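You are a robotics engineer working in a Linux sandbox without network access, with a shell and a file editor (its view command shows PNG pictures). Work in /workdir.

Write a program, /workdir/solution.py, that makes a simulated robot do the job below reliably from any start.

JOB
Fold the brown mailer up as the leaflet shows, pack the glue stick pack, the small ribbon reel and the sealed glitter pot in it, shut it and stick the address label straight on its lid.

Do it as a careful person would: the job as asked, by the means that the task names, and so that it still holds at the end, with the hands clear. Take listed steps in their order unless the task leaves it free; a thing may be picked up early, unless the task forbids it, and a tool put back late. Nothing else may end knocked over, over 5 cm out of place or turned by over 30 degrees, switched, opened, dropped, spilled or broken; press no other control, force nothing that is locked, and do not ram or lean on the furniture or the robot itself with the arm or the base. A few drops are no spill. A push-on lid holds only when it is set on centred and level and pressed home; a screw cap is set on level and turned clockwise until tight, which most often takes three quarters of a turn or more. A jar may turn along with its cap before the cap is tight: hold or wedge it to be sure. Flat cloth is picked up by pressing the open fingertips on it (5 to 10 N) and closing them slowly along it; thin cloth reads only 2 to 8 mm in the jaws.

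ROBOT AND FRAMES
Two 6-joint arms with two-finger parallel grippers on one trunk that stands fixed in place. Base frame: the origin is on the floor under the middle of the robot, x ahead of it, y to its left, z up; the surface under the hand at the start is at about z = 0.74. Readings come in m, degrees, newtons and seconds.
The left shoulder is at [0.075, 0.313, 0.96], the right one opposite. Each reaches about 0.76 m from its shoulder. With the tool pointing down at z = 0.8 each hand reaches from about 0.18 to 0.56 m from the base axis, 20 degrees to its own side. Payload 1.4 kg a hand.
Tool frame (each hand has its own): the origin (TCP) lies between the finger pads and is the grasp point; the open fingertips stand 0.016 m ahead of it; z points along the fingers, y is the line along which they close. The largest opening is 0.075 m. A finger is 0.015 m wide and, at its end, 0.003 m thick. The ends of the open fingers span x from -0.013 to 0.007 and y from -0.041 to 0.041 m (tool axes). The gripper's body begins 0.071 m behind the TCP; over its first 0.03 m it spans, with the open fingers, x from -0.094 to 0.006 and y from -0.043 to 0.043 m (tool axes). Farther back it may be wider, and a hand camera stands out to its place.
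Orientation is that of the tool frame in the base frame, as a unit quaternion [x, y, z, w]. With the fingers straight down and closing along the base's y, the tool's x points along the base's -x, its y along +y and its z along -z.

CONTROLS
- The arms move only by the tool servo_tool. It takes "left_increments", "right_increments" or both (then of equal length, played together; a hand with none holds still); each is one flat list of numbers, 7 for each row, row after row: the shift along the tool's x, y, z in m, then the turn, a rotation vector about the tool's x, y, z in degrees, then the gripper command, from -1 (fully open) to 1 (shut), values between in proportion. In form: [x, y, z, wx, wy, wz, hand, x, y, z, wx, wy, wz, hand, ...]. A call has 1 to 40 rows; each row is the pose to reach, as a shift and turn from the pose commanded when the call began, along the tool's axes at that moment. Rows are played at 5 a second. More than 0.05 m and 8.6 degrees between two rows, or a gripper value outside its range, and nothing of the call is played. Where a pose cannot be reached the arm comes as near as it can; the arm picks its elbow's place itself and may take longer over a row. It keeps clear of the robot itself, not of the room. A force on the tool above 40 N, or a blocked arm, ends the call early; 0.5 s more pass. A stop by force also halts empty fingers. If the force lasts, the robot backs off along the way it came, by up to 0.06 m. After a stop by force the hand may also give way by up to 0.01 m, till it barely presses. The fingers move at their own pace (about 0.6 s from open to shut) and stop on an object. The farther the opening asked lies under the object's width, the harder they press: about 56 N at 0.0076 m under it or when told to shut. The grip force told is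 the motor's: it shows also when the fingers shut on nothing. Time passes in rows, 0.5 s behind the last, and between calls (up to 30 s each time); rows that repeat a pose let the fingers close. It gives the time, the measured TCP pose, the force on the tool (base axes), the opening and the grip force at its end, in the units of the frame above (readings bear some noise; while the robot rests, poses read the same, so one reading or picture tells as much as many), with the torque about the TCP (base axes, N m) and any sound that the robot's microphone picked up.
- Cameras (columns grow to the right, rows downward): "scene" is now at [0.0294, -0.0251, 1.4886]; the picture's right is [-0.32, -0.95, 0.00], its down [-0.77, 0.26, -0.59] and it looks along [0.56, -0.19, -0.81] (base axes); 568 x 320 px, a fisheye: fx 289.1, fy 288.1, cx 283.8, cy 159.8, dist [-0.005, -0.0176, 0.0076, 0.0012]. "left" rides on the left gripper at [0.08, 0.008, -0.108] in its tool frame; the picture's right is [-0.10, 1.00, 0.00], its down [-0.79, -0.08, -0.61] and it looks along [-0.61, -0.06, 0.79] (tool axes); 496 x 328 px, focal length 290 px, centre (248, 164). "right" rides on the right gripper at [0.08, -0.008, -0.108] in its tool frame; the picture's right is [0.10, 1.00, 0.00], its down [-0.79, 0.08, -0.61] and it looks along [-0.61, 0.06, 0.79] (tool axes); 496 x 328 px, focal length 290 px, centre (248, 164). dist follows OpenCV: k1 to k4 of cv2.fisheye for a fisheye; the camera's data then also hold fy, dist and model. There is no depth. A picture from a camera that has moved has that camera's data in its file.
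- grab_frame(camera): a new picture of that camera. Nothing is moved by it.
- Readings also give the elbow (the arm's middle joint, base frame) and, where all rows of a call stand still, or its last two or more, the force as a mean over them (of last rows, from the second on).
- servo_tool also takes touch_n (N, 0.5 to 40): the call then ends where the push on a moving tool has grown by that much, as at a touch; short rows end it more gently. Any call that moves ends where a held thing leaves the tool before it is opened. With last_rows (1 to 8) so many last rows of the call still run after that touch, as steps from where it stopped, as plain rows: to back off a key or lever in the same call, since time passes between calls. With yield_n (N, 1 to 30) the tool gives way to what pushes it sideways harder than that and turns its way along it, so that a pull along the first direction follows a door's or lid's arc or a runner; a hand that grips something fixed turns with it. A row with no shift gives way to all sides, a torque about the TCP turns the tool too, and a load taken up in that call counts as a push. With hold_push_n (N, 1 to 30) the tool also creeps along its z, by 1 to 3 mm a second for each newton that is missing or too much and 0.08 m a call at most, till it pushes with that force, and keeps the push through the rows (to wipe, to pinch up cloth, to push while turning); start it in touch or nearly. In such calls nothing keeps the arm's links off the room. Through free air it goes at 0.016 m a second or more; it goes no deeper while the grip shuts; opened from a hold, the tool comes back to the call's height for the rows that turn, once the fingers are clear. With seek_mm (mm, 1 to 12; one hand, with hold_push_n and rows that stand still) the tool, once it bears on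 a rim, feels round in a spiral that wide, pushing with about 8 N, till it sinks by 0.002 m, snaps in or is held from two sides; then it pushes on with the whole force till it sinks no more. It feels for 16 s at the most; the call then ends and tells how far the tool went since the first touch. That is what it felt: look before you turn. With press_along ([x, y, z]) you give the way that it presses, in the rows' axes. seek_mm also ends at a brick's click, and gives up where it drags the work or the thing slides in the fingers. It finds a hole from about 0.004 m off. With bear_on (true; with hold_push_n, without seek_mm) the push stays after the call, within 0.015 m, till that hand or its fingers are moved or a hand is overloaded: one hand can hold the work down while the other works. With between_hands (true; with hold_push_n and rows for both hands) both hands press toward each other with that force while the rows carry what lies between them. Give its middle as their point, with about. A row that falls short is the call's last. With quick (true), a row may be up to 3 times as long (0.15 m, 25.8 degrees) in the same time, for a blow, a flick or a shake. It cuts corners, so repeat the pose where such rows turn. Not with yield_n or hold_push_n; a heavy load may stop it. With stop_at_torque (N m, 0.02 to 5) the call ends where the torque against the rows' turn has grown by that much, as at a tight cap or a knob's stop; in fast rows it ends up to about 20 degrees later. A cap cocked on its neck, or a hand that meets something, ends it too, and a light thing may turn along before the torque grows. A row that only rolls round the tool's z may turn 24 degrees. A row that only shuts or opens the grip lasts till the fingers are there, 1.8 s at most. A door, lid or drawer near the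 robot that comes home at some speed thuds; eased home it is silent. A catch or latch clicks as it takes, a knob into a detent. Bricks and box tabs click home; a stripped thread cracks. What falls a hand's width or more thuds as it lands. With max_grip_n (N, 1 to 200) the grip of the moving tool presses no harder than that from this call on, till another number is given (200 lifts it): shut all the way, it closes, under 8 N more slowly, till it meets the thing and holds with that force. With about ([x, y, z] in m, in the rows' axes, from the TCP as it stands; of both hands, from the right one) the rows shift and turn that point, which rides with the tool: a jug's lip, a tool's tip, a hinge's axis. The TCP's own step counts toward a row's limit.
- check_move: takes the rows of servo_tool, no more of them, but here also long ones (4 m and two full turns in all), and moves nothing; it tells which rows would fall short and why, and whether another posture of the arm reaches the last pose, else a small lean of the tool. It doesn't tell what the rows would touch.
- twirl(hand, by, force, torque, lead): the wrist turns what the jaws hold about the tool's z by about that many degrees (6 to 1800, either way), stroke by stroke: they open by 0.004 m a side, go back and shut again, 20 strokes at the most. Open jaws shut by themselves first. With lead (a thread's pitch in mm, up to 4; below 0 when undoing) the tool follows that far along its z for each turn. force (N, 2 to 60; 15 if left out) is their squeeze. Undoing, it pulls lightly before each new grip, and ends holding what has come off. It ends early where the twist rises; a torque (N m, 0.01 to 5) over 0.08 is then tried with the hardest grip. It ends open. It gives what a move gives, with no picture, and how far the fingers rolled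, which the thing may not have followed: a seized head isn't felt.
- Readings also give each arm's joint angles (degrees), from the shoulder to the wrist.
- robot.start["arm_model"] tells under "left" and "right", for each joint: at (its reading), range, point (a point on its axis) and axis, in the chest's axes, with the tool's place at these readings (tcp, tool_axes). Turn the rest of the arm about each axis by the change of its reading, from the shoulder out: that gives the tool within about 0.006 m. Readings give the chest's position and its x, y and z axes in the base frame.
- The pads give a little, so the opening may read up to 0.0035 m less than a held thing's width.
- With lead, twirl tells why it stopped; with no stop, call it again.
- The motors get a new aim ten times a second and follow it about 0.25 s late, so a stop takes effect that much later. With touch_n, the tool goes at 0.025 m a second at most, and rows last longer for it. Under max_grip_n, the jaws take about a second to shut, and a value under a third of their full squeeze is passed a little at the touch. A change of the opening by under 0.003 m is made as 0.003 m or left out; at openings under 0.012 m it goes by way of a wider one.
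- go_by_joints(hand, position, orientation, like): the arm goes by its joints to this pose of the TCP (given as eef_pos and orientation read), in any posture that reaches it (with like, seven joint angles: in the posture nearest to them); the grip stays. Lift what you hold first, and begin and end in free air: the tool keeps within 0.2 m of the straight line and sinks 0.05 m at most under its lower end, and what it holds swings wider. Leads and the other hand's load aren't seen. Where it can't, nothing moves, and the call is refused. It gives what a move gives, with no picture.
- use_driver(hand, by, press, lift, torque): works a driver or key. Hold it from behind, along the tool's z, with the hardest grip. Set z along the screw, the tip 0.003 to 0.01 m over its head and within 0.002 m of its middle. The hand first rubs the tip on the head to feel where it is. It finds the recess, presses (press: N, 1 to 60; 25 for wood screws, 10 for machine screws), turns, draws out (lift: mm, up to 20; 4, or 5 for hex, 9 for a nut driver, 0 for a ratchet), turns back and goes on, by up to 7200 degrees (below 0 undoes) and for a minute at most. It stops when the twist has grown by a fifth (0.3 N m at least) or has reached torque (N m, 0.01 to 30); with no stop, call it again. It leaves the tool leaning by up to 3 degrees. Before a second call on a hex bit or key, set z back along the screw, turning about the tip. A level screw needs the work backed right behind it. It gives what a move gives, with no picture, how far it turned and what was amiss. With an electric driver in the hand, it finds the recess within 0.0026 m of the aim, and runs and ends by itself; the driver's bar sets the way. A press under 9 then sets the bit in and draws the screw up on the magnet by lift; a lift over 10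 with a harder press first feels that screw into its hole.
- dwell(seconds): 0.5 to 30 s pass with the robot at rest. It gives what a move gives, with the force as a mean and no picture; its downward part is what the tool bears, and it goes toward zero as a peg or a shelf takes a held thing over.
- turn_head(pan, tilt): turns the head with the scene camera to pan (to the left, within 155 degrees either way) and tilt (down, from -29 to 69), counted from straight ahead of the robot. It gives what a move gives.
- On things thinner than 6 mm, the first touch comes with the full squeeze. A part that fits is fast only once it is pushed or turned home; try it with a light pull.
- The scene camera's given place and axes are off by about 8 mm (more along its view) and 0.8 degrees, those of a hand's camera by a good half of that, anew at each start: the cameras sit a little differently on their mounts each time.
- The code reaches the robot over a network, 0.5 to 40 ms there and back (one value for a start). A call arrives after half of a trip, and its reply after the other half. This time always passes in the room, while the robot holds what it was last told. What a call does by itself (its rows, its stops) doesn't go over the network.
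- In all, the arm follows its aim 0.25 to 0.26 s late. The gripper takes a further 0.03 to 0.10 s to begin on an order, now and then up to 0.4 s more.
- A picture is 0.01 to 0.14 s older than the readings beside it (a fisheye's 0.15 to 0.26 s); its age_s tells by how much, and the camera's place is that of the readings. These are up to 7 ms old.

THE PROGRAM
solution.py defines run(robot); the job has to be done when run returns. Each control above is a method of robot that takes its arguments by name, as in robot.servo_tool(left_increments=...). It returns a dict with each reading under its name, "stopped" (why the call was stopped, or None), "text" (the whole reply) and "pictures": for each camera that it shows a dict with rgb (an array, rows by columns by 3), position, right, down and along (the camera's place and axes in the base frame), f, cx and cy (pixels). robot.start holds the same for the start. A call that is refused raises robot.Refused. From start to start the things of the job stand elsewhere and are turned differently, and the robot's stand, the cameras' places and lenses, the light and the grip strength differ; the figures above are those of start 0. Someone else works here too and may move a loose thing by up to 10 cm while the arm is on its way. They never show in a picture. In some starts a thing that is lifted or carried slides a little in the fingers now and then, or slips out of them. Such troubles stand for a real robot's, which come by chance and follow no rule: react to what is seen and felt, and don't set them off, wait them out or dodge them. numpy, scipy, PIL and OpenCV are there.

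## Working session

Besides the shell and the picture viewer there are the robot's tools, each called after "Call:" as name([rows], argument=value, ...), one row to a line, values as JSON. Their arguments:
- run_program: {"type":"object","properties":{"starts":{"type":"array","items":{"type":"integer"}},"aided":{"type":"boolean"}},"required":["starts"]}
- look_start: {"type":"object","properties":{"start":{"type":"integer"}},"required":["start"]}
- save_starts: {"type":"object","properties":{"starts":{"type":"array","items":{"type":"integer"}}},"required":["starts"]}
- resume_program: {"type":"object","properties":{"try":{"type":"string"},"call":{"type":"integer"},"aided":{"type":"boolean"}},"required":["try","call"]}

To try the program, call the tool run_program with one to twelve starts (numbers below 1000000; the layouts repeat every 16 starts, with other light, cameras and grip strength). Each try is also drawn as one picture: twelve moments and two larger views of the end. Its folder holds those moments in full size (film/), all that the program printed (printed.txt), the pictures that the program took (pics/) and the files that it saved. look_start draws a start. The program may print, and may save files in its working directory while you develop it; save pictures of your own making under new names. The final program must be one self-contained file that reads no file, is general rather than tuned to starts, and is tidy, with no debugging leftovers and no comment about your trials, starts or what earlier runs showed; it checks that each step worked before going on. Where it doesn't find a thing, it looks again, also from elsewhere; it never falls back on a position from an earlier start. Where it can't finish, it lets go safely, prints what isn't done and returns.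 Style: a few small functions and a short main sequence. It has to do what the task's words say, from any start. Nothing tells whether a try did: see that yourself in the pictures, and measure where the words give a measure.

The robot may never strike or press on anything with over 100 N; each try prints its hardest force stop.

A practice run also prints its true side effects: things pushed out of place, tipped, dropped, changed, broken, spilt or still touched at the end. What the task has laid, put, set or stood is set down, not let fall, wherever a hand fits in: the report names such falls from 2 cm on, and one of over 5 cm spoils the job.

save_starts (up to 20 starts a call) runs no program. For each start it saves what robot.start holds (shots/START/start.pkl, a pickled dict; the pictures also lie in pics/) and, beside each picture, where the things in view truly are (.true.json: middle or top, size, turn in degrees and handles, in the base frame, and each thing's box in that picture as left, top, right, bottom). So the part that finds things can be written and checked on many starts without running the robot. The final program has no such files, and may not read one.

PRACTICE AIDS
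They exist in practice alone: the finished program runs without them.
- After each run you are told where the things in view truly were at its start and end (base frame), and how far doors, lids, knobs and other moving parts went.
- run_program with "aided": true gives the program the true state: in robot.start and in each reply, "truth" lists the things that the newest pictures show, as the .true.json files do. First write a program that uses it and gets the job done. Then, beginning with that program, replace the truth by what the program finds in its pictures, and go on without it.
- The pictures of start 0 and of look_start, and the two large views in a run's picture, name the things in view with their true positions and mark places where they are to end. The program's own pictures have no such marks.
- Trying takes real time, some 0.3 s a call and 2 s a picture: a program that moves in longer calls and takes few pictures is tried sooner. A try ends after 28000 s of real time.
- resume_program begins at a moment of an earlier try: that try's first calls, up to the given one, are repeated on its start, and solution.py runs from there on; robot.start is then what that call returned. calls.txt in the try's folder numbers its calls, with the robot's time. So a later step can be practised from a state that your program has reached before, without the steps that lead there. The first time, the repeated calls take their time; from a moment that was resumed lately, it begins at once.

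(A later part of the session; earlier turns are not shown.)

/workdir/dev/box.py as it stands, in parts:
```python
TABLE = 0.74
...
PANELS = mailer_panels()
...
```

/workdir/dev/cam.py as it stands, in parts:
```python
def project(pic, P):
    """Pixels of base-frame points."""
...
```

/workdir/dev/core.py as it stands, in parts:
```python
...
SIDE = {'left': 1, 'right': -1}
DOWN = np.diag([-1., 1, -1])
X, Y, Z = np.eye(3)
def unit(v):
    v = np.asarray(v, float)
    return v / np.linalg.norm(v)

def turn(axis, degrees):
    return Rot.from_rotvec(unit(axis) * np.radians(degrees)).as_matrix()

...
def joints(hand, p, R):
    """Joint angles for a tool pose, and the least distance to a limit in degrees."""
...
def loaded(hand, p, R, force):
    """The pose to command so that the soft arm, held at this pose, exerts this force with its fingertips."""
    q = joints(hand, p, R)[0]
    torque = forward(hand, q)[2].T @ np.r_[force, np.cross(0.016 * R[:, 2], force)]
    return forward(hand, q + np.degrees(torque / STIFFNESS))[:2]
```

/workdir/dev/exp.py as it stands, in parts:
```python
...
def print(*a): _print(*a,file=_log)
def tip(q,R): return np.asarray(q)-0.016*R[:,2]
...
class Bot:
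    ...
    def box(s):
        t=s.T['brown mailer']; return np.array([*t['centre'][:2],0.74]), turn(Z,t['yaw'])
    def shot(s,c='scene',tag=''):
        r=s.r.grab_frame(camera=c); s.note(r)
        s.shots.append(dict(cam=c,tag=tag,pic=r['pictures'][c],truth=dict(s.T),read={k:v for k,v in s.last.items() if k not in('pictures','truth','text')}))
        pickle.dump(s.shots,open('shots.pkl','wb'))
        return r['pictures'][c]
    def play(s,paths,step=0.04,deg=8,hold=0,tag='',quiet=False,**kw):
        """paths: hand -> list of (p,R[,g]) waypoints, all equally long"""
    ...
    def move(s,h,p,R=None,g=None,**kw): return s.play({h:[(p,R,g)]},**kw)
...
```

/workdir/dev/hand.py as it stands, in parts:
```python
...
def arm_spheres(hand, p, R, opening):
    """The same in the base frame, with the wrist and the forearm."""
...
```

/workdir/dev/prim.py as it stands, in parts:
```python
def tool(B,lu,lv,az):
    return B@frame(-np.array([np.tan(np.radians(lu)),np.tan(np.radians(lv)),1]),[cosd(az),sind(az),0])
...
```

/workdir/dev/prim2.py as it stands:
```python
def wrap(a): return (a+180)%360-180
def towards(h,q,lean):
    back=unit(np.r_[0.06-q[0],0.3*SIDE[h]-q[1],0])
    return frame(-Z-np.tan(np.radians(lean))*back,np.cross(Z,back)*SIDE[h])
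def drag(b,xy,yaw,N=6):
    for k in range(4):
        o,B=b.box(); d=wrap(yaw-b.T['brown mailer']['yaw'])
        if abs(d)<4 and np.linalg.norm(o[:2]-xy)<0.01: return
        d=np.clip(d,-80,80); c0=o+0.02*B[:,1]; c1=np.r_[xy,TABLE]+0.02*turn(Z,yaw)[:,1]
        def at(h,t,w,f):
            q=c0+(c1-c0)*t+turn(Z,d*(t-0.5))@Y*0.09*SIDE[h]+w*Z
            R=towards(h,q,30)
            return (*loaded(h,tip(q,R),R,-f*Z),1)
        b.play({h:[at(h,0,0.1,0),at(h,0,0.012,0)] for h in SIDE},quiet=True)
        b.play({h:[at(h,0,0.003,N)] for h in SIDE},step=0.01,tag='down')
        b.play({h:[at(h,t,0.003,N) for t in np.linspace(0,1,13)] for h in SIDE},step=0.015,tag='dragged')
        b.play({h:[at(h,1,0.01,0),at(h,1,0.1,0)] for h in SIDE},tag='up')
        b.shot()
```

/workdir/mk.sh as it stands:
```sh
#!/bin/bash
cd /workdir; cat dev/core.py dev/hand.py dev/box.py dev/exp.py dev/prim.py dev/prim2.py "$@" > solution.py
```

```bash
cd /workdir
cat > dev/e20.py <<'EOF'
def run(robot):
    b=Bot(robot)
    robot.turn_head(pan=0,tilt=62)
    park={h:(np.array([0.25,0.33*SIDE[h],0.95]),DOWN,0) for h in SIDE}
    b.play({h:[park[h]] for h in SIDE},quiet=True); b.shot(tag='flat')
    o,B=b.box(); rng=np.random.default_rng(1)
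    for h in SIDE:
        n=0
        while n<14:
            q=o+B@[rng.uniform(-0.07,0.07),rng.uniform(-0.06,0.08),0]
            R=tool(np.eye(3),rng.uniform(-40,15),SIDE[h]*rng.uniform(-15,50),180+SIDE[h]*rng.uniform(-110,50))
            if min(joints(h,tip(q+w*Z,R),R)[1] for w in (-0.02,0.1))<8: continue
            S=arm_spheres(h,tip(q,R),R,0.0)
            if np.min(S[32:,2]-S[32:,3])<TABLE+0.02 or np.min(np.hypot(np.maximum(S[:,0]-0.15,0),np.maximum(S[:,2]-0.85,0))-S[:,3])<0.04: continue
            n+=1
            b.play({h:[(None,None,1),(tip(q+0.1*Z,R),R,1)]},quiet=True,hold=1); b.shot(h,'high')
            b.move(h,tip(q+0.02*Z,R),quiet=True); b.move(h,tip(q-0.012*Z,R),step=0.005,hold=1,tag='touch'); b.shot(h,'touch')
            if n%4==0:
                b.move(h,*loaded(h,tip(q,R),R,-20*Z),step=0.01,hold=1,tag='press'); b.shot(h,'press'); b.shot('scene','press')
                b.move(h,tip(q,R),R,quiet=True)
            b.move(h,tip(q+0.1*Z,R),R,quiet=True)
        b.play({h:[park[h]]},quiet=True)
EOF
./mk.sh dev/e20.py
```

```text
(no output)
```

Call:
run_program(starts=[9], aided=true)

```text
start 9: the program ran to its end; ended at 229 s after 197 calls; force stops 0; side effects: none; picture: runs/024_start9/film.png
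truly, at the start (base frame, m): brown mailer middle [0.428, 0.02, 0.741], turned -122.0 degrees; glue stick pack middle [0.567, 0.437, 0.757], turned -169.0 degrees; brown mailer inside top [0.431, 0.018, 0.743], turned -122.0 degrees; small ribbon reel middle [0.495, 0.286, 0.764], turned 36.0 degrees; sealed glitter pot middle [0.448, 0.405, 0.765], turned 146.0 degrees; address label middle [0.488, -0.289, 0.815], turned -122.0 degrees; label feeder middle [0.527, -0.314, 0.777], turned -122.0 degrees; brown mailer right inner wall middle [0.336, -0.128, 0.741], turned to -0.0 degrees (shut 90.0, open 0.0); brown mailer right wall top middle [0.351, -0.103, 0.741], turned to -0.0 degrees (shut 90.0, open 0.0); order parts board middle [0.49, 0.346, 0.746], turned -90.0 degrees; brown mailer right back ear middle [0.436, -0.112, 0.741], turned to 0.0 degrees (shut 90.0, open 0.0); brown mailer right outer wall middle [0.367, -0.078, 0.741], turned to -0.0 degrees (shut 90.0, open 0.0); brown mailer right lid wing middle [0.509, -0.144, 0.741], turned to 0.0 degrees (shut 90.0, open 0.0); brown mailer right front ear middle [0.306, -0.031, 0.741], turned to -0.0 degrees (shut 90.0, open 0.0)
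truly, at the end (base frame, m): brown mailer middle [0.463, 0.02, 0.742], turned -123.0 degrees; glue stick pack middle [0.567, 0.437, 0.757], turned -169.0 degrees; brown mailer inside top [0.466, 0.018, 0.743], turned -123.0 degrees; small ribbon reel middle [0.495, 0.286, 0.764], turned 36.0 degrees; sealed glitter pot middle [0.448, 0.405, 0.765], turned 146.0 degrees; address label middle [0.488, -0.289, 0.815], turned -122.0 degrees; order parts board middle [0.49, 0.346, 0.746], turned -90.0 degrees; brown mailer right inner wall middle [0.368, -0.126, 0.742], turned to -0.0 degrees (shut 90.0, open 0.0); label feeder middle [0.527, -0.314, 0.777], turned -122.0 degrees; brown mailer right wall top middle [0.384, -0.102, 0.742], turned to -0.0 degrees (shut 90.0, open 0.0); brown mailer left front ear middle [0.456, 0.152, 0.742], turned to 0.0 degrees (shut 90.0, open 0.0); brown mailer right outer wall middle [0.4, -0.077, 0.742], turned to 0.0 degrees (shut 90.0, open 0.0); brown mailer front wall middle [0.397, 0.062, 0.742], turned to 0.1 degrees (shut 90.0, open 0.0); brown mailer right back ear middle [0.469, -0.112, 0.742], turned to 0.0 degrees (shut 90.0, open 0.0); brown mailer right front ear middle [0.34, -0.029, 0.742], turned to 0.0 degrees (shut 90.0, open 0.0); brown mailer left wall top middle [0.541, 0.142, 0.742], turned to 0.0 degrees (shut 90.0, open 0.0)
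truly, parts that move: brown mailer right inner wall turns from 90 (shut) to 0 (open) degrees: -0 at the start, -0 to -0 on the way, -0 at the end; brown mailer right wall top turns from 90 (shut) to 0 (open) degrees: -0 at the start, -0 to -0 on the way, -0 at the end; brown mailer right back ear turns from 90 (shut) to 0 (open) degrees: 0 at the start, 0 to 0 on the way, 0 at the end; brown mailer right outer wall turns from 90 (shut) to 0 (open) degrees: -0 at the start, -0 to -0 on the way, 0 at the end; brown mailer right lid wing turns from 90 (shut) to 0 (open) degrees: 0 at the start, 0 to 0 on the way, 0 at the end; brown mailer right front ear turns from 90 (shut) to 0 (open) degrees: -0 at the start, -0 to -0 on the way, 0 at the end; brown mailer left front ear turns from 90 (shut) to 0 (open) degrees: -0 at the start, -0 to -0 on the way, 0 at the end; brown mailer front wall turns from 90 (shut) to 0 (open) degrees: 0 at the start, 0 to 0.1 on the way, 0.1 at the end
```

```bash
cd /workdir; cat runs/024*/log.txt | cut -c1-100; python3 - <<'EOF'
import pickle,numpy as np,cv2,glob
S=pickle.load(open(glob.glob('runs/024*/shots.pkl')[0],'rb'))
ims=[S[i]['pic']['rgb'][...,::-1] for i in (1,2,3,4,5,6,36,37,38)]
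ims=[cv2.resize(i,(496,328)) for i in ims]
cv2.imwrite('v/a.png',np.vstack([np.hstack(ims[i:i+3]) for i in (0,3,6)]))
EOF
```

```text
[touch] l: (-10 58 1) e(1 5 13) F(1 -1 2) | (430 18 742) -122.0 t0 
[touch] l: (36 14 2) e(3 7 13) F(-1 -2 4) | (434 14 741) -122.0 t0 
[touch] l: (-9 -51 3) e(-0 -1 15) F(1 -3 7) | (434 14 741) -122.0 t0 
[touch] l: (31 8 1) e(2 3 13) F(-1 -2 2) | (436 12 741) -121.0 t0 
[press] l: (30 3 -2) e(14 86 64) F(-0 -1 19) | (436 12 741) -121.0 t0 
[touch] l: (-1 -56 0) e(2 2 12) F(0 -3 4) | (438 9 741) -121.0 t0 
[touch] l: (55 -68 2) e(2 2 14) F(0 -3 9) | (438 9 742) -121.0 t0 
[touch] l: (26 44 1) e(3 9 13) F(1 -1 2) | (439 9 741) -121.0 t0 
[touch] l: (-61 48 4) e(1 2 16) F(-0 -1 3) | (439 8 741) -121.0 t0 
[press] l: (-61 45 -0) e(21 48 90) F(-0 0 19) | (439 8 741) -121.0 t0 
[touch] l: (-36 -72 0) e(2 4 12) F(-1 -2 4) | (440 6 742) -121.0 t0 
[touch] l: (-37 -46 1) e(2 4 13) F(0 -2 4) | (442 2 741) -121.0 t0 
[touch] l: (16 -46 3) e(3 1 15) F(-0 -2 5) | (442 2 741) -121.0 t0 
[touch] l: (-67 37 2) e(1 6 14) F(0 0 2) | (445 1 741) -122.0 t0 
[press] l: (-67 31 -3) e(-7 100 79) F(1 0 19) | (445 1 741) -122.0 t0 
[touch] l: (21 -58 6) e(1 0 18) F(1 -2 7) | (444 2 741) -122.0 t0 
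[touch] l: (-17 -67 2) e(1 1 13) F(-0 -2 5) | (444 2 741) -122.0 t0 
[touch] r: (13 -24 3) e(-3 -0 15) F(6 -2 6) | (445 3 741) -122.0 t0 
[touch] r: (-40 -74 -6) e(-2 -1 6) F(1 0 1) | (445 4 742) -122.0 t0 
[touch] r: (-59 -32 -2) e(-3 -1 10) F(1 -1 2) | (446 5 742) -122.0 t0 
[touch] r: (-21 -70 -1) e(-2 -1 11) F(1 -1 2) | (447 6 742) -123.0 t0 
[press] r: (-17 -69 -3) e(-67 22 69) F(3 -0 20) | (447 6 741) -123.0 t0 
[touch] r: (-28 -4 5) e(-2 -1 17) F(2 -0 4) | (448 8 741) -123.0 t0 
[touch] r: (36 -0 4) e(-1 -0 16) F(2 0 6) | (449 8 741) -123.0 t0 
[touch] r: (43 -44 1) e(1 -1 13) F(3 -1 6) | (449 8 741) -123.0 t0 
[touch] r: (64 -25 -7) e(-2 2 5) F(-0 1 1) | (449 8 741) -123.0 t0 
   >> stops so far: 1 | stopped in row 15 (right hand): the arm was blocked (hand on something outsi
[press] r: (67 -25 -4) e(0 0 0) F(-1 1 -0) | (449 8 742) -123.0 t0 
   >> stops so far: 1
   >> stops so far: 1
   >> stops so far: 1
   >> stops so far: 1
   >> stops so far: 1
[touch] r: (46 -59 -2) e(10 -2 11) F(5 -2 10) | (449 8 742) -123.0 t0 
   >> stops so far: 1
   >> stops so far: 1
   >> stops so far: 1
   >> stops so far: 1
[touch] r: (-4 50 1) e(9 -2 13) F(4 -1 7) | (450 10 741) -123.0 t0 
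   >> stops so far: 1
   >> stops so far: 1
   >> stops so far: 1
   >> stops so far: 1
[touch] r: (50 -36 1) e(10 -3 13) F(1 -0 9) | (450 10 741) -123.0 t0 
   >> stops so far: 1
   >> stops so far: 1
   >> stops so far: 1
   >> stops so far: 1
[touch] r: (43 -22 -9) e(3 -0 3) F(1 -0 2) | (451 11 741) -123.0 t0 
   >> stops so far: 2 | stopped in row 17 (right hand): the arm was blocked; the commanded pose is n
[press] r: (47 -21 -4) e(0 0 0) F(-1 0 1) | (451 11 741) -123.0 t0 
   >> stops so far: 2
   >> stops so far: 2
   >> stops so far: 2
   >> stops so far: 2
   >> stops so far: 2
[touch] r: (-18 58 -5) e(-1 4 7) F(1 -1 3) | (456 16 741) -123.0 t0 
   >> stops so far: 2
   >> stops so far: 2
   >> stops so far: 2
   >> stops so far: 2
[touch] r: (63 2 -7) e(2 2 5) F(0 -1 3) | (463 20 741) -123.0 t0 
   >> stops so far: 2
   >> stops so far: 2
```

View /workdir/v/a.png

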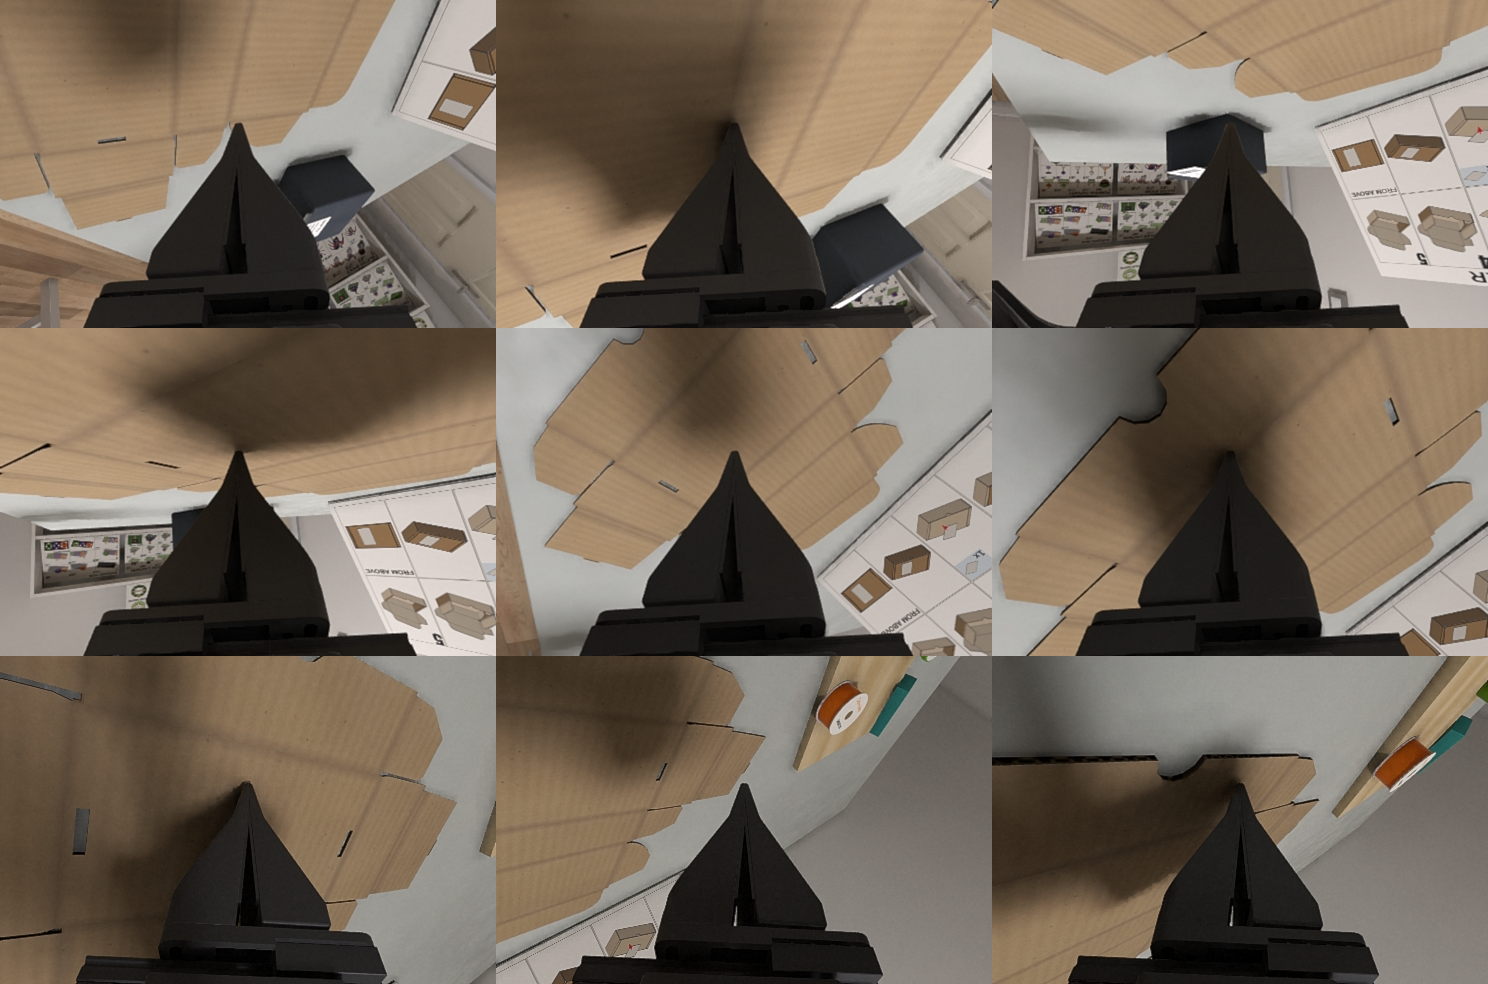

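```bash
cd /workdir; grep -a "blocked" runs/024*/calls.txt | head -3 | cut -c1-600; python3 - <<'EOF'
import pickle,glob
H=pickle.load(open(glob.glob('runs/024*/hist.pkl')[0],'rb'))
for x in H:
    if x['read'].get('stopped'): print(x['read']['stopped'], x['read']['right_joint angles'])
EOF
cat > dev/vis0.py <<'EOF'
for f in ('core','hand','box','cam','plot'): exec(open(f'/workdir/dev/{f}.py').read())
import pickle,glob
from scipy.ndimage import map_coordinates, gaussian_filter
from scipy.optimize import least_squares
np.set_printoptions(precision=1,suppress=True,linewidth=200)
def free_edges(step=0.005):
    P,T=[],[]
    for n,(parent,at,way,poly) in PANELS.items():
        area=cv2.contourArea((poly[:,:2]*1000).astype(np.float32),True)
        for a,b in zip(poly,np.roll(poly,-1,0)):
            L=np.linalg.norm(b-a); out=np.cross(unit(b-a),Z)*np.sign(area)
            for t in (np.arange(int(L/step)+1)+0.5)/(int(L/step)+1):
                p=a+(b-a)*t; q=p+out*0.005
                if not any(cv2.pointPolygonTest((v[3][:,:2]*1000).astype(np.float32),(float(q[0]*1000),float(q[1]*1000)),False)>=0 for v in PANELS.values()):
                    P.append(p+0.0015*Z); T.append(out)
    return np.array(P),np.array(T)
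EP,EN=free_edges()
def moved(pic,x):
    R=Rot.from_rotvec(x[3:6],degrees=True).as_matrix(); q=dict(pic)
    q['position']=np.array(pic['position'])+x[:3]/1000
    for k in ('right','down','along'): q[k]=R@pic[k]
    return q
def brown(rgb):
    f=gaussian_filter(rgb.astype(float),(0.7,0.7,0)); return (f[...,0]-f[...,2]), f.mean(2)
def fit_cam(pic,o,B,x0=np.zeros(6),ranges=(30,20,12,6,4,3)):
    S,Lm=brown(pic['rgb']); W=o+EP@B.T; N=EN@B.T; T=np.cross(Z,N); x=x0.copy()
    for r in ranges:
        c=moved(pic,x); p=project(c,W); t=project(c,W+0.001*T)-p; n=np.c_[t[:,1],-t[:,0]]; n/=np.linalg.norm(n,axis=1)[:,None]
        n*=np.sign(((project(c,W+0.001*N)-p)*n).sum(1))[:,None]
        d=np.arange(-r-2,r+2.01,0.5); q=p[:,None]+d[:,None]*n[:,None]
        s=map_coordinates(S,[q[...,1],q[...,0]],order=1,cval=np.nan); l=map_coordinates(Lm,[q[...,1],q[...,0]],order=1,cval=np.nan)
        g=np.nan_to_num((s[:,:-4]-s[:,4:])/(np.abs(s[:,:-4])+25))
        g2=np.nan_to_num(s[:,:-4]-s[:,4:])
        k=np.argmax(g2*(g>0.2),1); i=np.arange(len(k)); ok=(g[i,k]>0.2)&(k>0)&(k<g.shape[1]-1)
        hit=p+d[k+2][:,None]*n
        out=hit+5*n; ok&=map_coordinates(Lm,[out[:,1],out[:,0]],order=1)>60
        res=lambda x: np.r_[((project(moved(pic,x),W[ok])-hit[ok])*n[ok]).sum(1),x[:3]/30,x[3:]/8]
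        sol=least_squares(res,x,loss='cauchy',f_scale=max(0.7,r/5)); x=sol.x
    e=sol.fun[:-6]; cov=np.linalg.inv(sol.jac.T@sol.jac)
    return x,int((abs(e)<1.5).sum()),int(ok.sum()),np.sqrt(np.diag(cov)),(np.where(ok)[0],e)
def overlay(pic,W):
    im=pic['rgb'][...,::-1].copy()
    for p in project(pic,W):
        if abs(p).max()<2000: cv2.circle(im,(int(round(p[0])),int(round(p[1]))),1,(0,255,0),-1)
    return im
EOF
cat > dev/cal1.py <<'EOF'
exec(open('/workdir/dev/vis0.py').read())
S=pickle.load(open(glob.glob('runs/024*/shots.pkl')[0],'rb')); out=[]; ims=[]
for i,s in enumerate(S):
    if s['cam']=='scene': continue
    m=s['truth']['brown mailer']; o=np.r_[m['centre'][:2],0.74]; B=turn(Z,m['yaw']); h=s['cam']
    best=max((fit_cam(s['pic'],o,B,np.r_[0,0,0,w]) for w in [np.zeros(3)]+list(np.vstack([np.eye(3),-np.eye(3)])*4)),key=lambda r:r[1])
    x,n,N,sd,_=best
    p=np.array(s['read'][h+'_eef_pos']); R=Rot.from_quat(s['read'][h+'_orientation']).as_matrix(); t=p+0.016*R[:,2]
    c=np.array(s['pic']['position']); dR=Rot.from_rotvec(x[3:],degrees=True).as_matrix(); dt=(c+x[:3]/1000+dR@(t-c)-t)*1000
    out.append(dict(i=i,h=h,tag=s['tag'],x=x,n=n,N=N,sd=sd,read=s['read'],pic={k:v for k,v in s['pic'].items() if k!='rgb'},_=_))
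    if s['tag']!='touch': print(i,h[0],s['tag'],n,N,'tip',dt,'rot',x[3:],'q',np.array(s['read'][h+'_joint angles'])[[0,1,3,4,5,6]].round())
    if s['tag']=='high' and len(ims)<6 and i%3==1: ims.append(overlay(moved(s['pic'],x),o+EP@B.T))
pickle.dump(out,open('dev/cal24.pkl','wb'))
cv2.imwrite('v/a.png',np.vstack([np.hstack(ims[i:i+3]) for i in (0,3)]))
EOF
time python3 dev/cal1.py
```

```text
stopped in row 15 (right hand): the arm was blocked (hand on something outside); the commanded pose is now the measured one [36.1, 34.5, 0.0, 135.3, -31.1, 72.9, -56.3]
stopped in row 17 (right hand): the arm was blocked; the commanded pose is now the measured one [38.1, 39.0, 0.0, 135.1, -39.6, 74.4, -73.8]
1 l high 118 135 tip [-0.8 -7.   2.9] rot [-2.5 -1.6  1.2] q [ 38.  38.  86.  31.  85. -68.]
3 l high 113 137 tip [-1.4 -7.3  4.5] rot [-1.9 -1.9  2.7] q [ 38.  28. 106.   9.  75. -19.]
5 l high 156 179 tip [ 1.3 -6.7 -1.5] rot [-2.4 -3.   2.1] q [ 45.  34.  90.  44. 104. -25.]
7 l high 162 176 tip [-0.8  6.1  0.1] rot [-2.  -2.3  2. ] q [ 43.  36.  87.  41. 110.  88.]
9 l press 116 120 tip [4.  2.8 4.5] rot [-2.6 -3.1  3.1] q [ 43.  46.  95.  23. 110.  89.]
11 l high 119 147 tip [ 2.4 -1.8 -1.7] rot [-0.6 -1.8  2.3] q [ 24.  28. 105.  26.  60.  21.]
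13 l high 104 133 tip [-0.9 -6.7 -1.1] rot [-3.2 -1.5  1.8] q [ 50.  26. 103.  33.  89. -51.]
15 l high 96 111 tip [-5.5 -9.9  3.2] rot [-3.4 -1.9  2.5] q [ 40.  29. 107.   1.  81. -44.]
17 l high 117 131 tip [7.2 2.4 8.5] rot [-0.5 -2.3  2. ] q [17. 70. 31. 70. 49. -8.]
19 l press 95 101 tip [1.8 2.2 3.8] rot [-0.8 -1.2  2.9] q [17. 76. 42. 53. 48. -8.]
21 l high 135 170 tip [ 3.2  3.2 -3.7] rot [-0.3 -1.8  2.2] q [ 17.  29. 106.  31.  61.  42.]
23 l high 131 160 tip [-0.7  3.4 -4. ] rot [-0.3 -1.4  1.8] q [ 16.  33. 105.  27.  56.  58.]
25 l high 141 153 tip [ 2.7  2.5 -5.9] rot [-0.8 -3.   2.6] q [36. 50. 62. 71. 90. 58.]
27 l high 120 129 tip [-5.5 -4.1 11.5] rot [-1.9 -1.9  2.7] q [ 36.  39.  87.  25. 101. -30.]
29 l press 88 104 tip [ 5.1 -3.3 13.3] rot [-3.1 -3.1  1.4] q [ 36.  50.  92.   7. 101. -31.]
31 l high 147 175 tip [ 0.5 -6.3 -5.4] rot [-2.6 -3.4  1.9] q [ 52.  49.  68.  64. 113. -15.]
33 l high 153 169 tip [ 3.7  0.9 -2.8] rot [-0.8 -2.6  1.9] q [30. 34. 89. 48. 85. 37.]
35 r high 118 131 tip [-6.4  4.5  3.7] rot [ 0.1 -4.  -2.3] q [27. 49. 71. 55. 64. 44.]
37 r high 138 151 tip [-8.5  6.4 12.1] rot [ 2.2 -3.6 -1.6] q [ 40.  32. 105.   4.  80.  52.]
39 r high 84 106 tip [-7.8  7.5 12.4] rot [ 1.9 -2.7  0.1] q [39. 44. 76. 30. 79.  9.]
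41 r high 106 121 tip [-13.   14.1   5.4] rot [ 3.  -4.2 -1.6] q [ 55.  44.  75.  40. 111. -12.]
43 r press 66 67 tip [4.8 3.7 6.8] rot [ 5.5 -4.3  2.4] q [ 55.  54.  82.  24. 111. -12.]
45 r high 55 56 tip [ 2.  -8.7 14.9] rot [0.  0.4 2.2] q [25. 69. 34. 70. 54. 37.]
47 r high 119 121 tip [-6.6  7.3  2.2] rot [-0.4 -3.9 -1.6] q [25. 53. 63. 62. 59. -2.]
49 r high 109 121 tip [-5.1  7.   8.5] rot [ 1.2 -3.1 -1.9] q [ 39.  39.  81.  50.  74. -45.]
51 r high 113 120 tip [-8.4  4.6 18.9] rot [ 1.6 -2.5 -1.2] q [ 36.  14. 130.  -4.  72. -56.]
53 r press 115 119 tip [-8.   8.1 18.5] rot [ 2.6 -3.4 -2.1] q [ 36.  34. 135. -31.  73. -56.]
55 r high 159 207 tip [-4.1 15.1  7.1] rot [ 1.8 -4.5 -2.2] q [ 44.  35.  89.  45. 103.  68.]
57 r high 117 134 tip [-6.6  7.1  7.4] rot [ 0.3 -3.9 -1.5] q [25. 58. 51. 54. 66.  6.]
59 r high 108 115 tip [-7.  13.5  4.1] rot [ 1.4 -4.5 -2. ] q [40. 46. 70. 56. 85. -8.]
61 r high 97 99 tip [-12.1   8.2  16.5] rot [ 1.8 -2.8 -1.6] q [ 38.  19. 131. -12.  74. -73.]
63 r press 65 70 tip [ -21.3 -221.8   29. ] rot [ -3.2 -11.    8. ] q [ 38.  39. 135. -40.  74. -74.]
65 r high 105 115 tip [-7.4 10.7 10.8] rot [ 0.7 -4.1 -2.5] q [24. 43. 87. 15. 67. 28.]
67 r high 111 121 tip [-5.7  3.8 15. ] rot [ 2.  -2.4 -1.7] q [ 34.  23. 116.  10.  74. -72.]<string>:10: RuntimeWarning: invalid value encountered in divide

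real	0m24.870s
user	0m23.334s
sys	0m1.157s
```

View /workdir/v/a.png

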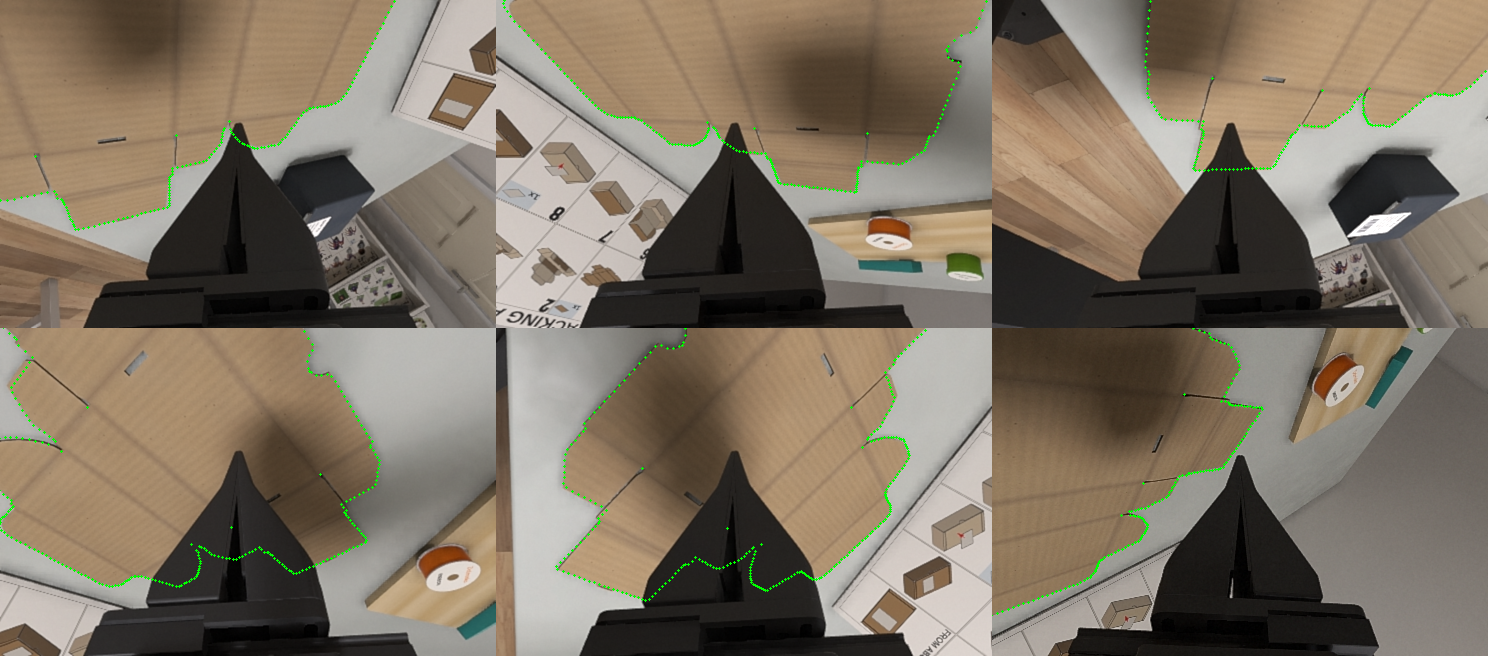

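```bash
cd /workdir; cat > dev/cal2.py <<'EOF'
exec(open('/workdir/dev/vis0.py').read())
C=pickle.load(open('dev/cal24.pkl','rb'))
def chain(hand,q):
    s=SIDE[hand]
    links=[([0.06,0.3*s,0.96],-s*Z,0),([0.02,0,0],Y,0),([0,0,0.264],Y,90),([0.245,0,0.06],Y,90),([0,0,-0.074],s*X,90),([0,0,0],s*Z,0)]
    p,R,A,P=np.zeros(3),np.eye(3),[],[]
    for (off,ax,z),a in zip(links,q):
        p=p+R@off; A.append(R@ax); P.append(p); R=R@turn(ax,a-z)
    return np.array(A),np.array(P),R
def grav(hand,q):
    A,P,R=chain(hand,q)
    ms=[(1,1.2,(P[1]+P[2])/2),(2,0.9,(P[2]+P[3])/2),(3,0.45,(P[3]+P[4])/2),(5,1.0,P[4]+R@[-0.005,0,-0.05])]
    return np.array([sum(A[j]@np.cross(c-P[j],-9.81*m*Z) for k,m,c in ms if k>=j) for j in range(6)])
for h in SIDE:
    D=[c for c in C if c['h']==h and c['n']>60 and c['i'] not in (63,45,46)]
    rows=[]
    for c in D:
        r=c['read']; p=np.array(r[h+'_eef_pos']); R=Rot.from_quat(r[h+'_orientation']).as_matrix(); q=joints(h,p,R)[0]
        A,P,_=chain(h,q); cam=np.array(c['pic']['position']); F=np.array(r[h+'_contact_force']) if c['tag']!='high' else np.zeros(3)
        J=np.array([[*(np.cross(a,cam-o)*1000*np.pi/180),*a] for a,o in zip(A,P)]).T
        ext=np.array([a@np.cross(p+0.016*R[:,2]-o,F) for a,o in zip(A,P)]); g=grav(h,q)
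        M=np.zeros((6,6)); M[:3,:3]=R; M[3:,3:]=R
        Bs=np.eye(6); Bs[:3,3:]=np.array([np.cross(e,cam-P[0])*1000*np.pi/180 for e in np.eye(3)]).T
        rows.append(dict(off=J,sag=J*(g+ext),mount=M,base=Bs,back=J*np.tanh((g+ext)/0.1),scale=J*np.radians(q-[30,40,90,30,80,0]),y=c['x'],w=1/np.hypot(c['sd'],[.7,.7,.5,.1,.1,.3]),tipv=p+0.016*R[:,2]-cam,tag=c['tag']))
    pri=dict(off=[3]*6,sag=[.01,.3,.3,1,1,.5],mount=[4,4,4,.5,.5,.5],base=[4,4,4,.5,.5,.5],back=[.5]*6,scale=[1.]*6)
    for use in (['off','mount'],['off','mount','sag'],['off','mount','sag','base'],['off','mount','sag','back'],['off','mount','sag','scale'],['off','mount','sag','back','base','scale']):
        A=np.vstack([np.hstack([r[k] for k in use])*r['w'][:,None] for r in rows]); y=np.concatenate([r['y']*r['w'] for r in rows]); pr=np.concatenate([pri[k] for k in use])
        x=least_squares(lambda x:np.r_[A@x-y,x/pr],np.zeros(len(pr)),loss='soft_l1').x
        E=np.array([r['y']-np.hstack([r[k] for k in use])@x for r in rows]); tipE=np.array([e[:3]+np.cross(np.radians(e[3:]),r['tipv'])*1000 for e,r in zip(E,rows)])
        hi=np.array([r['tag']=='high' for r in rows])
        print(h,use,'rms',np.sqrt((E[hi]**2).mean(0)),'tip',np.sqrt((tipE[hi]**2).mean(0)),np.sqrt((tipE[~hi]**2).mean(0)))
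        with np.printoptions(precision=2): print('    ',{k:x[6*i:6*i+6] for i,k in enumerate(use)})
EOF
python3 dev/cal2.py 2>&1 | sed 's/array//g'
```

```text
<string>:10: RuntimeWarning: invalid value encountered in divide
left ['off', 'mount'] rms [4.4 3.4 3.9 0.4 0.4 0.5] tip [3.7 3.2 3.7] [4.3 3.5 2.6]
     {'off': ([ 0.27, -1.97,  4.04, -4.73,  0.49,  2.32]), 'mount': ([-4.97,  1.96,  1.49, -0.2 , -0.41, -0.12])}
left ['off', 'mount', 'sag'] rms [4.2 3.5 4.1 0.4 0.4 0.5] tip [3.4 3.3 4. ] [4.4 3.8 2. ]
     {'off': ([ 0.31, -1.79,  3.62, -4.85,  0.48,  2.31]), 'mount': ([-4.93,  2.25,  1.13, -0.21, -0.44, -0.13]), 'sag': ([ 0.  , -0.01,  0.1 ,  0.18,  0.29,  1.1 ])}
left ['off', 'mount', 'sag', 'base'] rms [3.1 2.3 3.7 0.4 0.4 0.5] tip [2.4 2.  3.3] [2.6 2.8 1.2]
     {'off': ([ 0.06, -0.94,  0.53, -2.11, -0.15,  2.36]), 'mount': ([-5.37,  2.75,  4.09, -0.33, -0.41, -0.14]), 'sag': ([0.  , 0.04, 0.  , 0.4 , 0.23, 1.  ]), 'base': ([-9.98,  3.69, -6.62,  0.09, -0.9 , -0.  ])}
left ['off', 'mount', 'sag', 'back'] rms [4.2 3.5 4.1 0.4 0.4 0.5] tip [3.5 3.3 4. ] [4.4 3.4 2.1]
     {'off': ([ 0.29, -1.83,  3.66, -4.86,  0.49,  2.31]), 'mount': ([-4.47,  2.26,  1.28, -0.22, -0.42, -0.13]), 'sag': ([ 0.  , -0.  ,  0.1 ,  0.  ,  0.38,  0.15]), 'back': ([ 0.14, -0.04, -0.14,  0.2 , -0.05,  0.47])}
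left ['off', 'mount', 'sag', 'scale'] rms [3.6 2.7 4.1 0.3 0.5 0.5] tip [3.1 2.4 4. ] [4.  3.  2.3]
     {'off': ([ 0.09, -2.57,  3.76, -4.36,  0.4 ,  2.31]), 'mount': ([-4.04,  2.3 ,  6.35, -0.35, -0.27, -0.13]), 'sag': ([ 0.  , -0.02,  0.13,  0.21,  0.21,  0.33]), 'scale': ([ 2.08,  0.13, -0.54, -0.41,  0.46, -0.18])}
left ['off', 'mount', 'sag', 'back', 'base', 'scale'] rms [3.1 2.3 3.7 0.3 0.3 0.5] tip [2.4 1.9 3.4] [2.4 2.1 1.3]
     {'off': ([-0.08, -1.45,  0.88, -2.04, -0.25,  2.18]), 'mount': ([-5.2 ,  2.84,  3.38, -0.41, -0.45, -0.13]), 'sag': ([-0.  ,  0.04, -0.07,  0.02,  0.21,  0.01]), 'back': ([ 0.1 , -0.04,  0.18,  0.23, -0.  ,  0.35]), 'base': ([-10.01,   2.58,  -8.38,   0.26,  -0.65,   0.  ]), 'scale': ([ 0.08, -0.56, -0.78, -0.64,  0.26,  0.19])}
right ['off', 'mount'] rms [4.8 4.5 4.2 0.5 0.5 0.8] tip [3.9 3.8 3.5] [236.   71.5  21.4]
     {'off': ([ 1.99, -2.59,  4.43, -6.21,  2.01,  3.  ]), 'mount': ([ 1.52,  0.5 , -4.9 ,  0.19, -0.22,  0.02])}
right ['off', 'mount', 'sag'] rms [4.6 4.3 4.8 0.5 0.5 0.8] tip [3.6 3.5 4.1] [236.   71.4  21.7]
     {'off': ([ 1.96, -1.79,  3.3 , -6.14,  1.97,  2.93]), 'mount': ([ 0.93,  0.67, -5.8 ,  0.19, -0.29,  0.01]), 'sag': ([-0.  , -0.08,  0.3 , -0.35,  0.22,  0.03])}
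right ['off', 'mount', 'sag', 'base'] rms [2.7 3.4 2.2 0.3 0.4 0.7] tip [1.8 2.6 1.7] [236.1  71.1  21.1]
     {'off': ([ 0.43,  1.15, -1.1 , -4.  ,  0.57,  2.32]), 'mount': ([-1.11,  0.26, -2.49, -0.01, -0.31,  0.04]), 'sag': ([ 0.  ,  0.01,  0.25, -0.16,  0.43,  0.13]), 'base': ([-20.67,  -0.31,   1.7 ,  -0.21,  -1.75,   0.01])}
right ['off', 'mount', 'sag', 'back'] rms [4.7 4.3 4.7 0.5 0.4 0.8] tip [3.8 3.4 4.1] [236.   71.5  21.7]
     {'off': ([ 1.99, -1.64,  3.08, -6.23,  2.  ,  2.97]), 'mount': ([ 1.03,  0.66, -5.61,  0.17, -0.43,  0.01]), 'sag': ([-0.  , -0.09,  0.31, -0.4 , -0.51,  0.01]), 'back': ([-0.05, -0.04,  0.06,  0.25,  0.37,  0.18])}
right ['off', 'mount', 'sag', 'scale'] rms [4.4 3.7 4.5 0.5 0.6 0.9] tip [3.  2.8 3.6] [235.7  71.9  22.1]
     {'off': ([ 1.73, -1.77,  3.9 , -6.2 ,  1.87,  2.85]), 'mount': ([ 0.9 ,  1.27, -5.04,  0.17, -0.07, -0.01]), 'sag': ([-0.  , -0.1 ,  0.19, -0.36,  0.63, -0.08]), 'scale': ([ 1.25, -0.29, -0.93, -0.18,  0.95, -0.25])}
right ['off', 'mount', 'sag', 'back', 'base', 'scale'] rms [2.6 3.3 2.  0.3 0.4 0.7] tip [1.4 2.5 1.6] [236.3  70.8  21.1]
     {'off': ([ 0.62,  1.05, -1.52, -3.9 ,  0.47,  2.44]), 'mount': ([-1.35,  0.13, -4.04,  0.02, -0.26,  0.04]), 'sag': ([-0.  ,  0.01,  0.23, -0.06, -0.65, -0.01]), 'back': ([ 0.08,  0.03, -0.04, -0.09,  0.41, -0.07]), 'base': ([-21.42,  -1.44,   1.04,  -0.58,  -1.5 ,   0.02]), 'scale': ([-0.78, -0.33, -0.26, -0.05,  0.62, -0.24])}
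```

```bash
cd /workdir
cat > dev/cal3.py <<'EOF'
exec(open('/workdir/dev/vis0.py').read())
S=pickle.load(open(glob.glob('runs/024*/shots.pkl')[0],'rb')); C=pickle.load(open('dev/cal24.pkl','rb'))
sc=4; us=np.arange(0,0.21,0.001/sc); vs=np.arange(0.26,-0.115,-0.001/sc); st=[]
for c in C:
    if c['n']<90 or c['tag']!='high': continue
    s=S[c['i']]; m=s['truth']['brown mailer']; o=np.r_[m['centre'][:2],0.74]; B=turn(Z,m['yaw']); pic=moved(s['pic'],c['x'])
    for sg in (1,-1):
        G=np.stack([*np.meshgrid(us*sg,vs),np.full((len(vs),len(us)),0.003)],-1)@B.T+o
        px=project(pic,G).astype(np.float32); im=cv2.remap(s['pic']['rgb'],px[...,0],px[...,1],cv2.INTER_LINEAR).astype(np.float32)
        d=np.linalg.norm(G-pic['position'],axis=2); ok=(im.mean(2)>50)&(px[...,1]<250)&(px.min(2)>2)&(px[...,0]<493); w=ok*(0.25/d)**6
        st.append(((im*w[...,None]).astype(np.float32),w.astype(np.float32)))
        if len(st)>1: st=[(st[0][0]+st[1][0],st[0][1]+st[1][1])]
im=(st[0][0]/(st[0][1][...,None]+1e-9)).astype(np.uint8)[...,::-1].copy()
im=np.clip(im*1.3,0,255).astype(np.uint8)
for n,v in PANELS.items():
    p=np.c_[v[3][:,0]*1000*sc,(0.26-v[3][:,1])*1000*sc]; cv2.polylines(im,[np.round(p*16).astype(np.int32)],True,(255,0,0),1,cv2.LINE_AA,4)
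cv2.imwrite('v/a.png',np.hstack([im[:750],im[750:]]))
EOF
python3 dev/cal3.py 2>&1 | grep -v Warn
```

```text
(no output)
```

View /workdir/v/a.png

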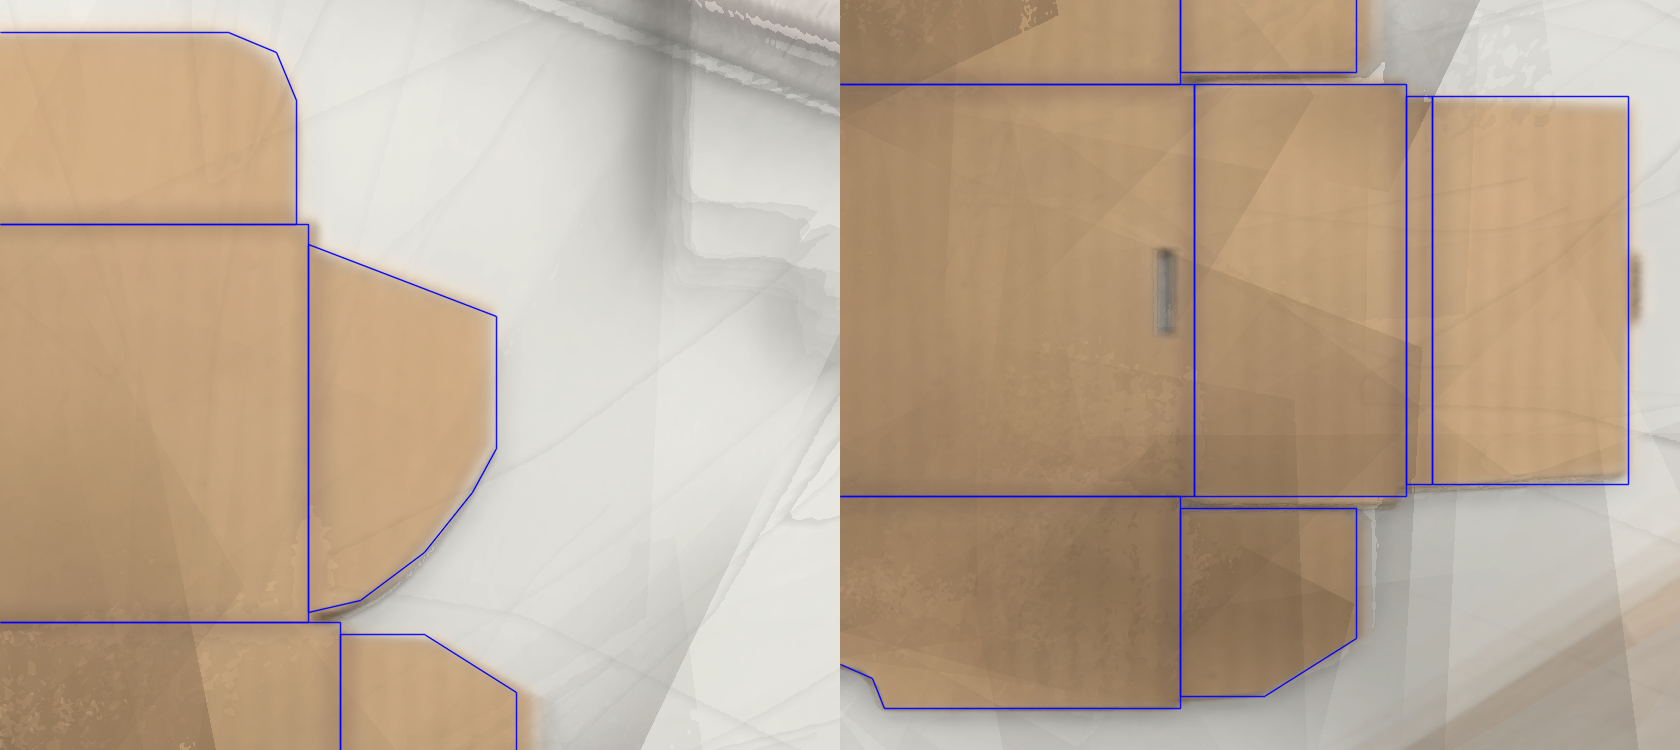

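```bash
cd /workdir; cat > dev/cal4.py <<'EOF'
exec(open('/workdir/dev/vis0.py').read())
S=pickle.load(open(glob.glob('runs/024*/shots.pkl')[0],'rb')); C=pickle.load(open('dev/cal24.pkl','rb'))
EP0=EP.copy(); key=np.round(np.c_[abs(EP[:,0]),EP[:,1]]*1000,1); _,grp=np.unique(key,axis=0,return_inverse=True); off=np.zeros(grp.max()+1)
D=[c for c in C if c['n']>80 and c['tag']=='high']
for it in range(5):
    acc=[[] for _ in off]
    for c in D:
        s=S[c['i']]; m=s['truth']['brown mailer']; o=np.r_[m['centre'][:2],0.74]; B=turn(Z,m['yaw'])
        c['x'],n,N,sd,(idx,e)=fit_cam(s['pic'],o,B,c['x'],(6,5))
        pic=moved(s['pic'],c['x']); W=o+EP[idx]@B.T; Nw=EN[idx]@B.T; p=project(pic,W); t=project(pic,W+0.001*np.cross(Z,Nw))-p; nn=np.c_[t[:,1],-t[:,0]]/np.linalg.norm(t,axis=1)[:,None]
        k=abs(((project(pic,W+0.001*Nw)-p)*nn).sum(1))
        for i,ee,kk in zip(idx,e,k):
            if kk>0.6: acc[grp[i]].append(-ee/kk)
    off+=[np.median(a) if len(a)>3 else 0 for a in acc]
    EP=EP0+EN*off[grp][:,None]/1000
o=''
for g in np.unique(grp):
    i=np.where((grp==g)&(EP0[:,0]>=0))[0]
    if len(i) and len(acc[g])>3: i=i[0]; o+=f"({EP[i,0]*1000:.1f},{EP[i,1]*1000:.1f}) "
print(o)
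EOF
python3 dev/cal4.py 2>&1 | grep -v Warn
```

```text
(2.0,-94.3) (6.1,-96.0) (8.8,-98.8) (10.2,-102.6) (13.5,-104.5) (18.4,-104.5) (23.3,-104.5) (28.3,-104.5) (33.2,-104.5) (38.1,-104.5) (43.1,-104.5) (48.0,-104.4) (52.9,-104.5) (57.9,-104.5) (62.8,-104.5) (67.7,-104.5) (68.2,244.3) (70.3,240.5) (72.7,-104.4) (71.8,236.4) (73.5,206.2) (73.1,210.6) (73.1,215.1) (73.1,219.5) (73.5,223.9) (73.2,228.4) (73.1,232.8) (74.5,204.8) (78.6,201.5) (77.6,-104.4) (82.5,-104.1) (84.0,-53.9) (85.7,102.1) (87.1,-102.1) (87.1,101.6) (88.0,109.0) (91.3,-101.9) (91.3,101.1) (92.2,111.2) (95.5,-101.5) (95.5,100.9) (96.1,114.3) (99.7,-101.2) (99.7,100.7) (99.9,117.7) (103.9,-101.0) (103.9,100.5) (103.2,121.5) (106.2,124.9) (107.5,-99.7) (107.8,100.1) (109.1,128.7) (111.5,-97.5) (111.8,98.0) (111.7,132.8) (115.4,-95.2) (115.6,95.5) (114.5,136.7) (116.6,140.1) (119.3,-92.9) (119.6,93.3) (118.5,143.9) (120.3,147.6) (123.3,-90.6) (123.6,91.1) (121.3,150.4) (121.5,155.1) (121.4,159.8) (121.4,164.5) (121.6,169.2) (121.8,173.9) (121.5,178.6) (127.1,-88.3) (127.4,88.7) (130.5,-84.7) (130.6,-80.0) (130.5,-75.4) (130.5,-70.8) (130.5,-66.1) (130.5,-61.5) (128.5,-56.8) (131.2,56.8) (132.1,61.5) (132.1,66.1) (132.2,70.8) (132.3,75.4) (132.2,80.0) (132.1,84.7) (129.5,-53.2) (129.5,51.7) (134.3,-53.3) (134.3,51.8) (139.1,-53.1) (139.1,52.0) (141.3,49.0) (143.1,-49.0) (143.1,47.5) (146.4,-49.1) (146.4,47.4) (150.4,-49.0) (150.4,47.3) (155.3,-48.7) (155.3,47.2) (160.2,-48.4) (160.2,47.0) (165.1,-48.0) (165.1,46.8) (170.1,-47.7) (170.1,46.5) (174.9,-47.4) (174.9,46.3) (179.9,-47.1) (179.9,46.0) (184.8,-46.8) (184.8,45.7) (189.7,-46.4) (189.7,45.4) (194.6,-46.3) (194.6,45.1) (196.6,-41.2) (196.5,-36.4) (196.7,-31.5) (196.7,-26.7) (196.8,-21.8) (196.7,-17.0) (197.0,-12.1) (199.3,-7.3) (199.0,-2.4) (199.6,2.4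) (199.0,7.3) (197.1,12.1) (197.3,17.0) (197.3,21.8) (197.5,26.7) (197.7,31.5) (197.2,36.4) (197.3,41.2) (194.8,46.1) 
```

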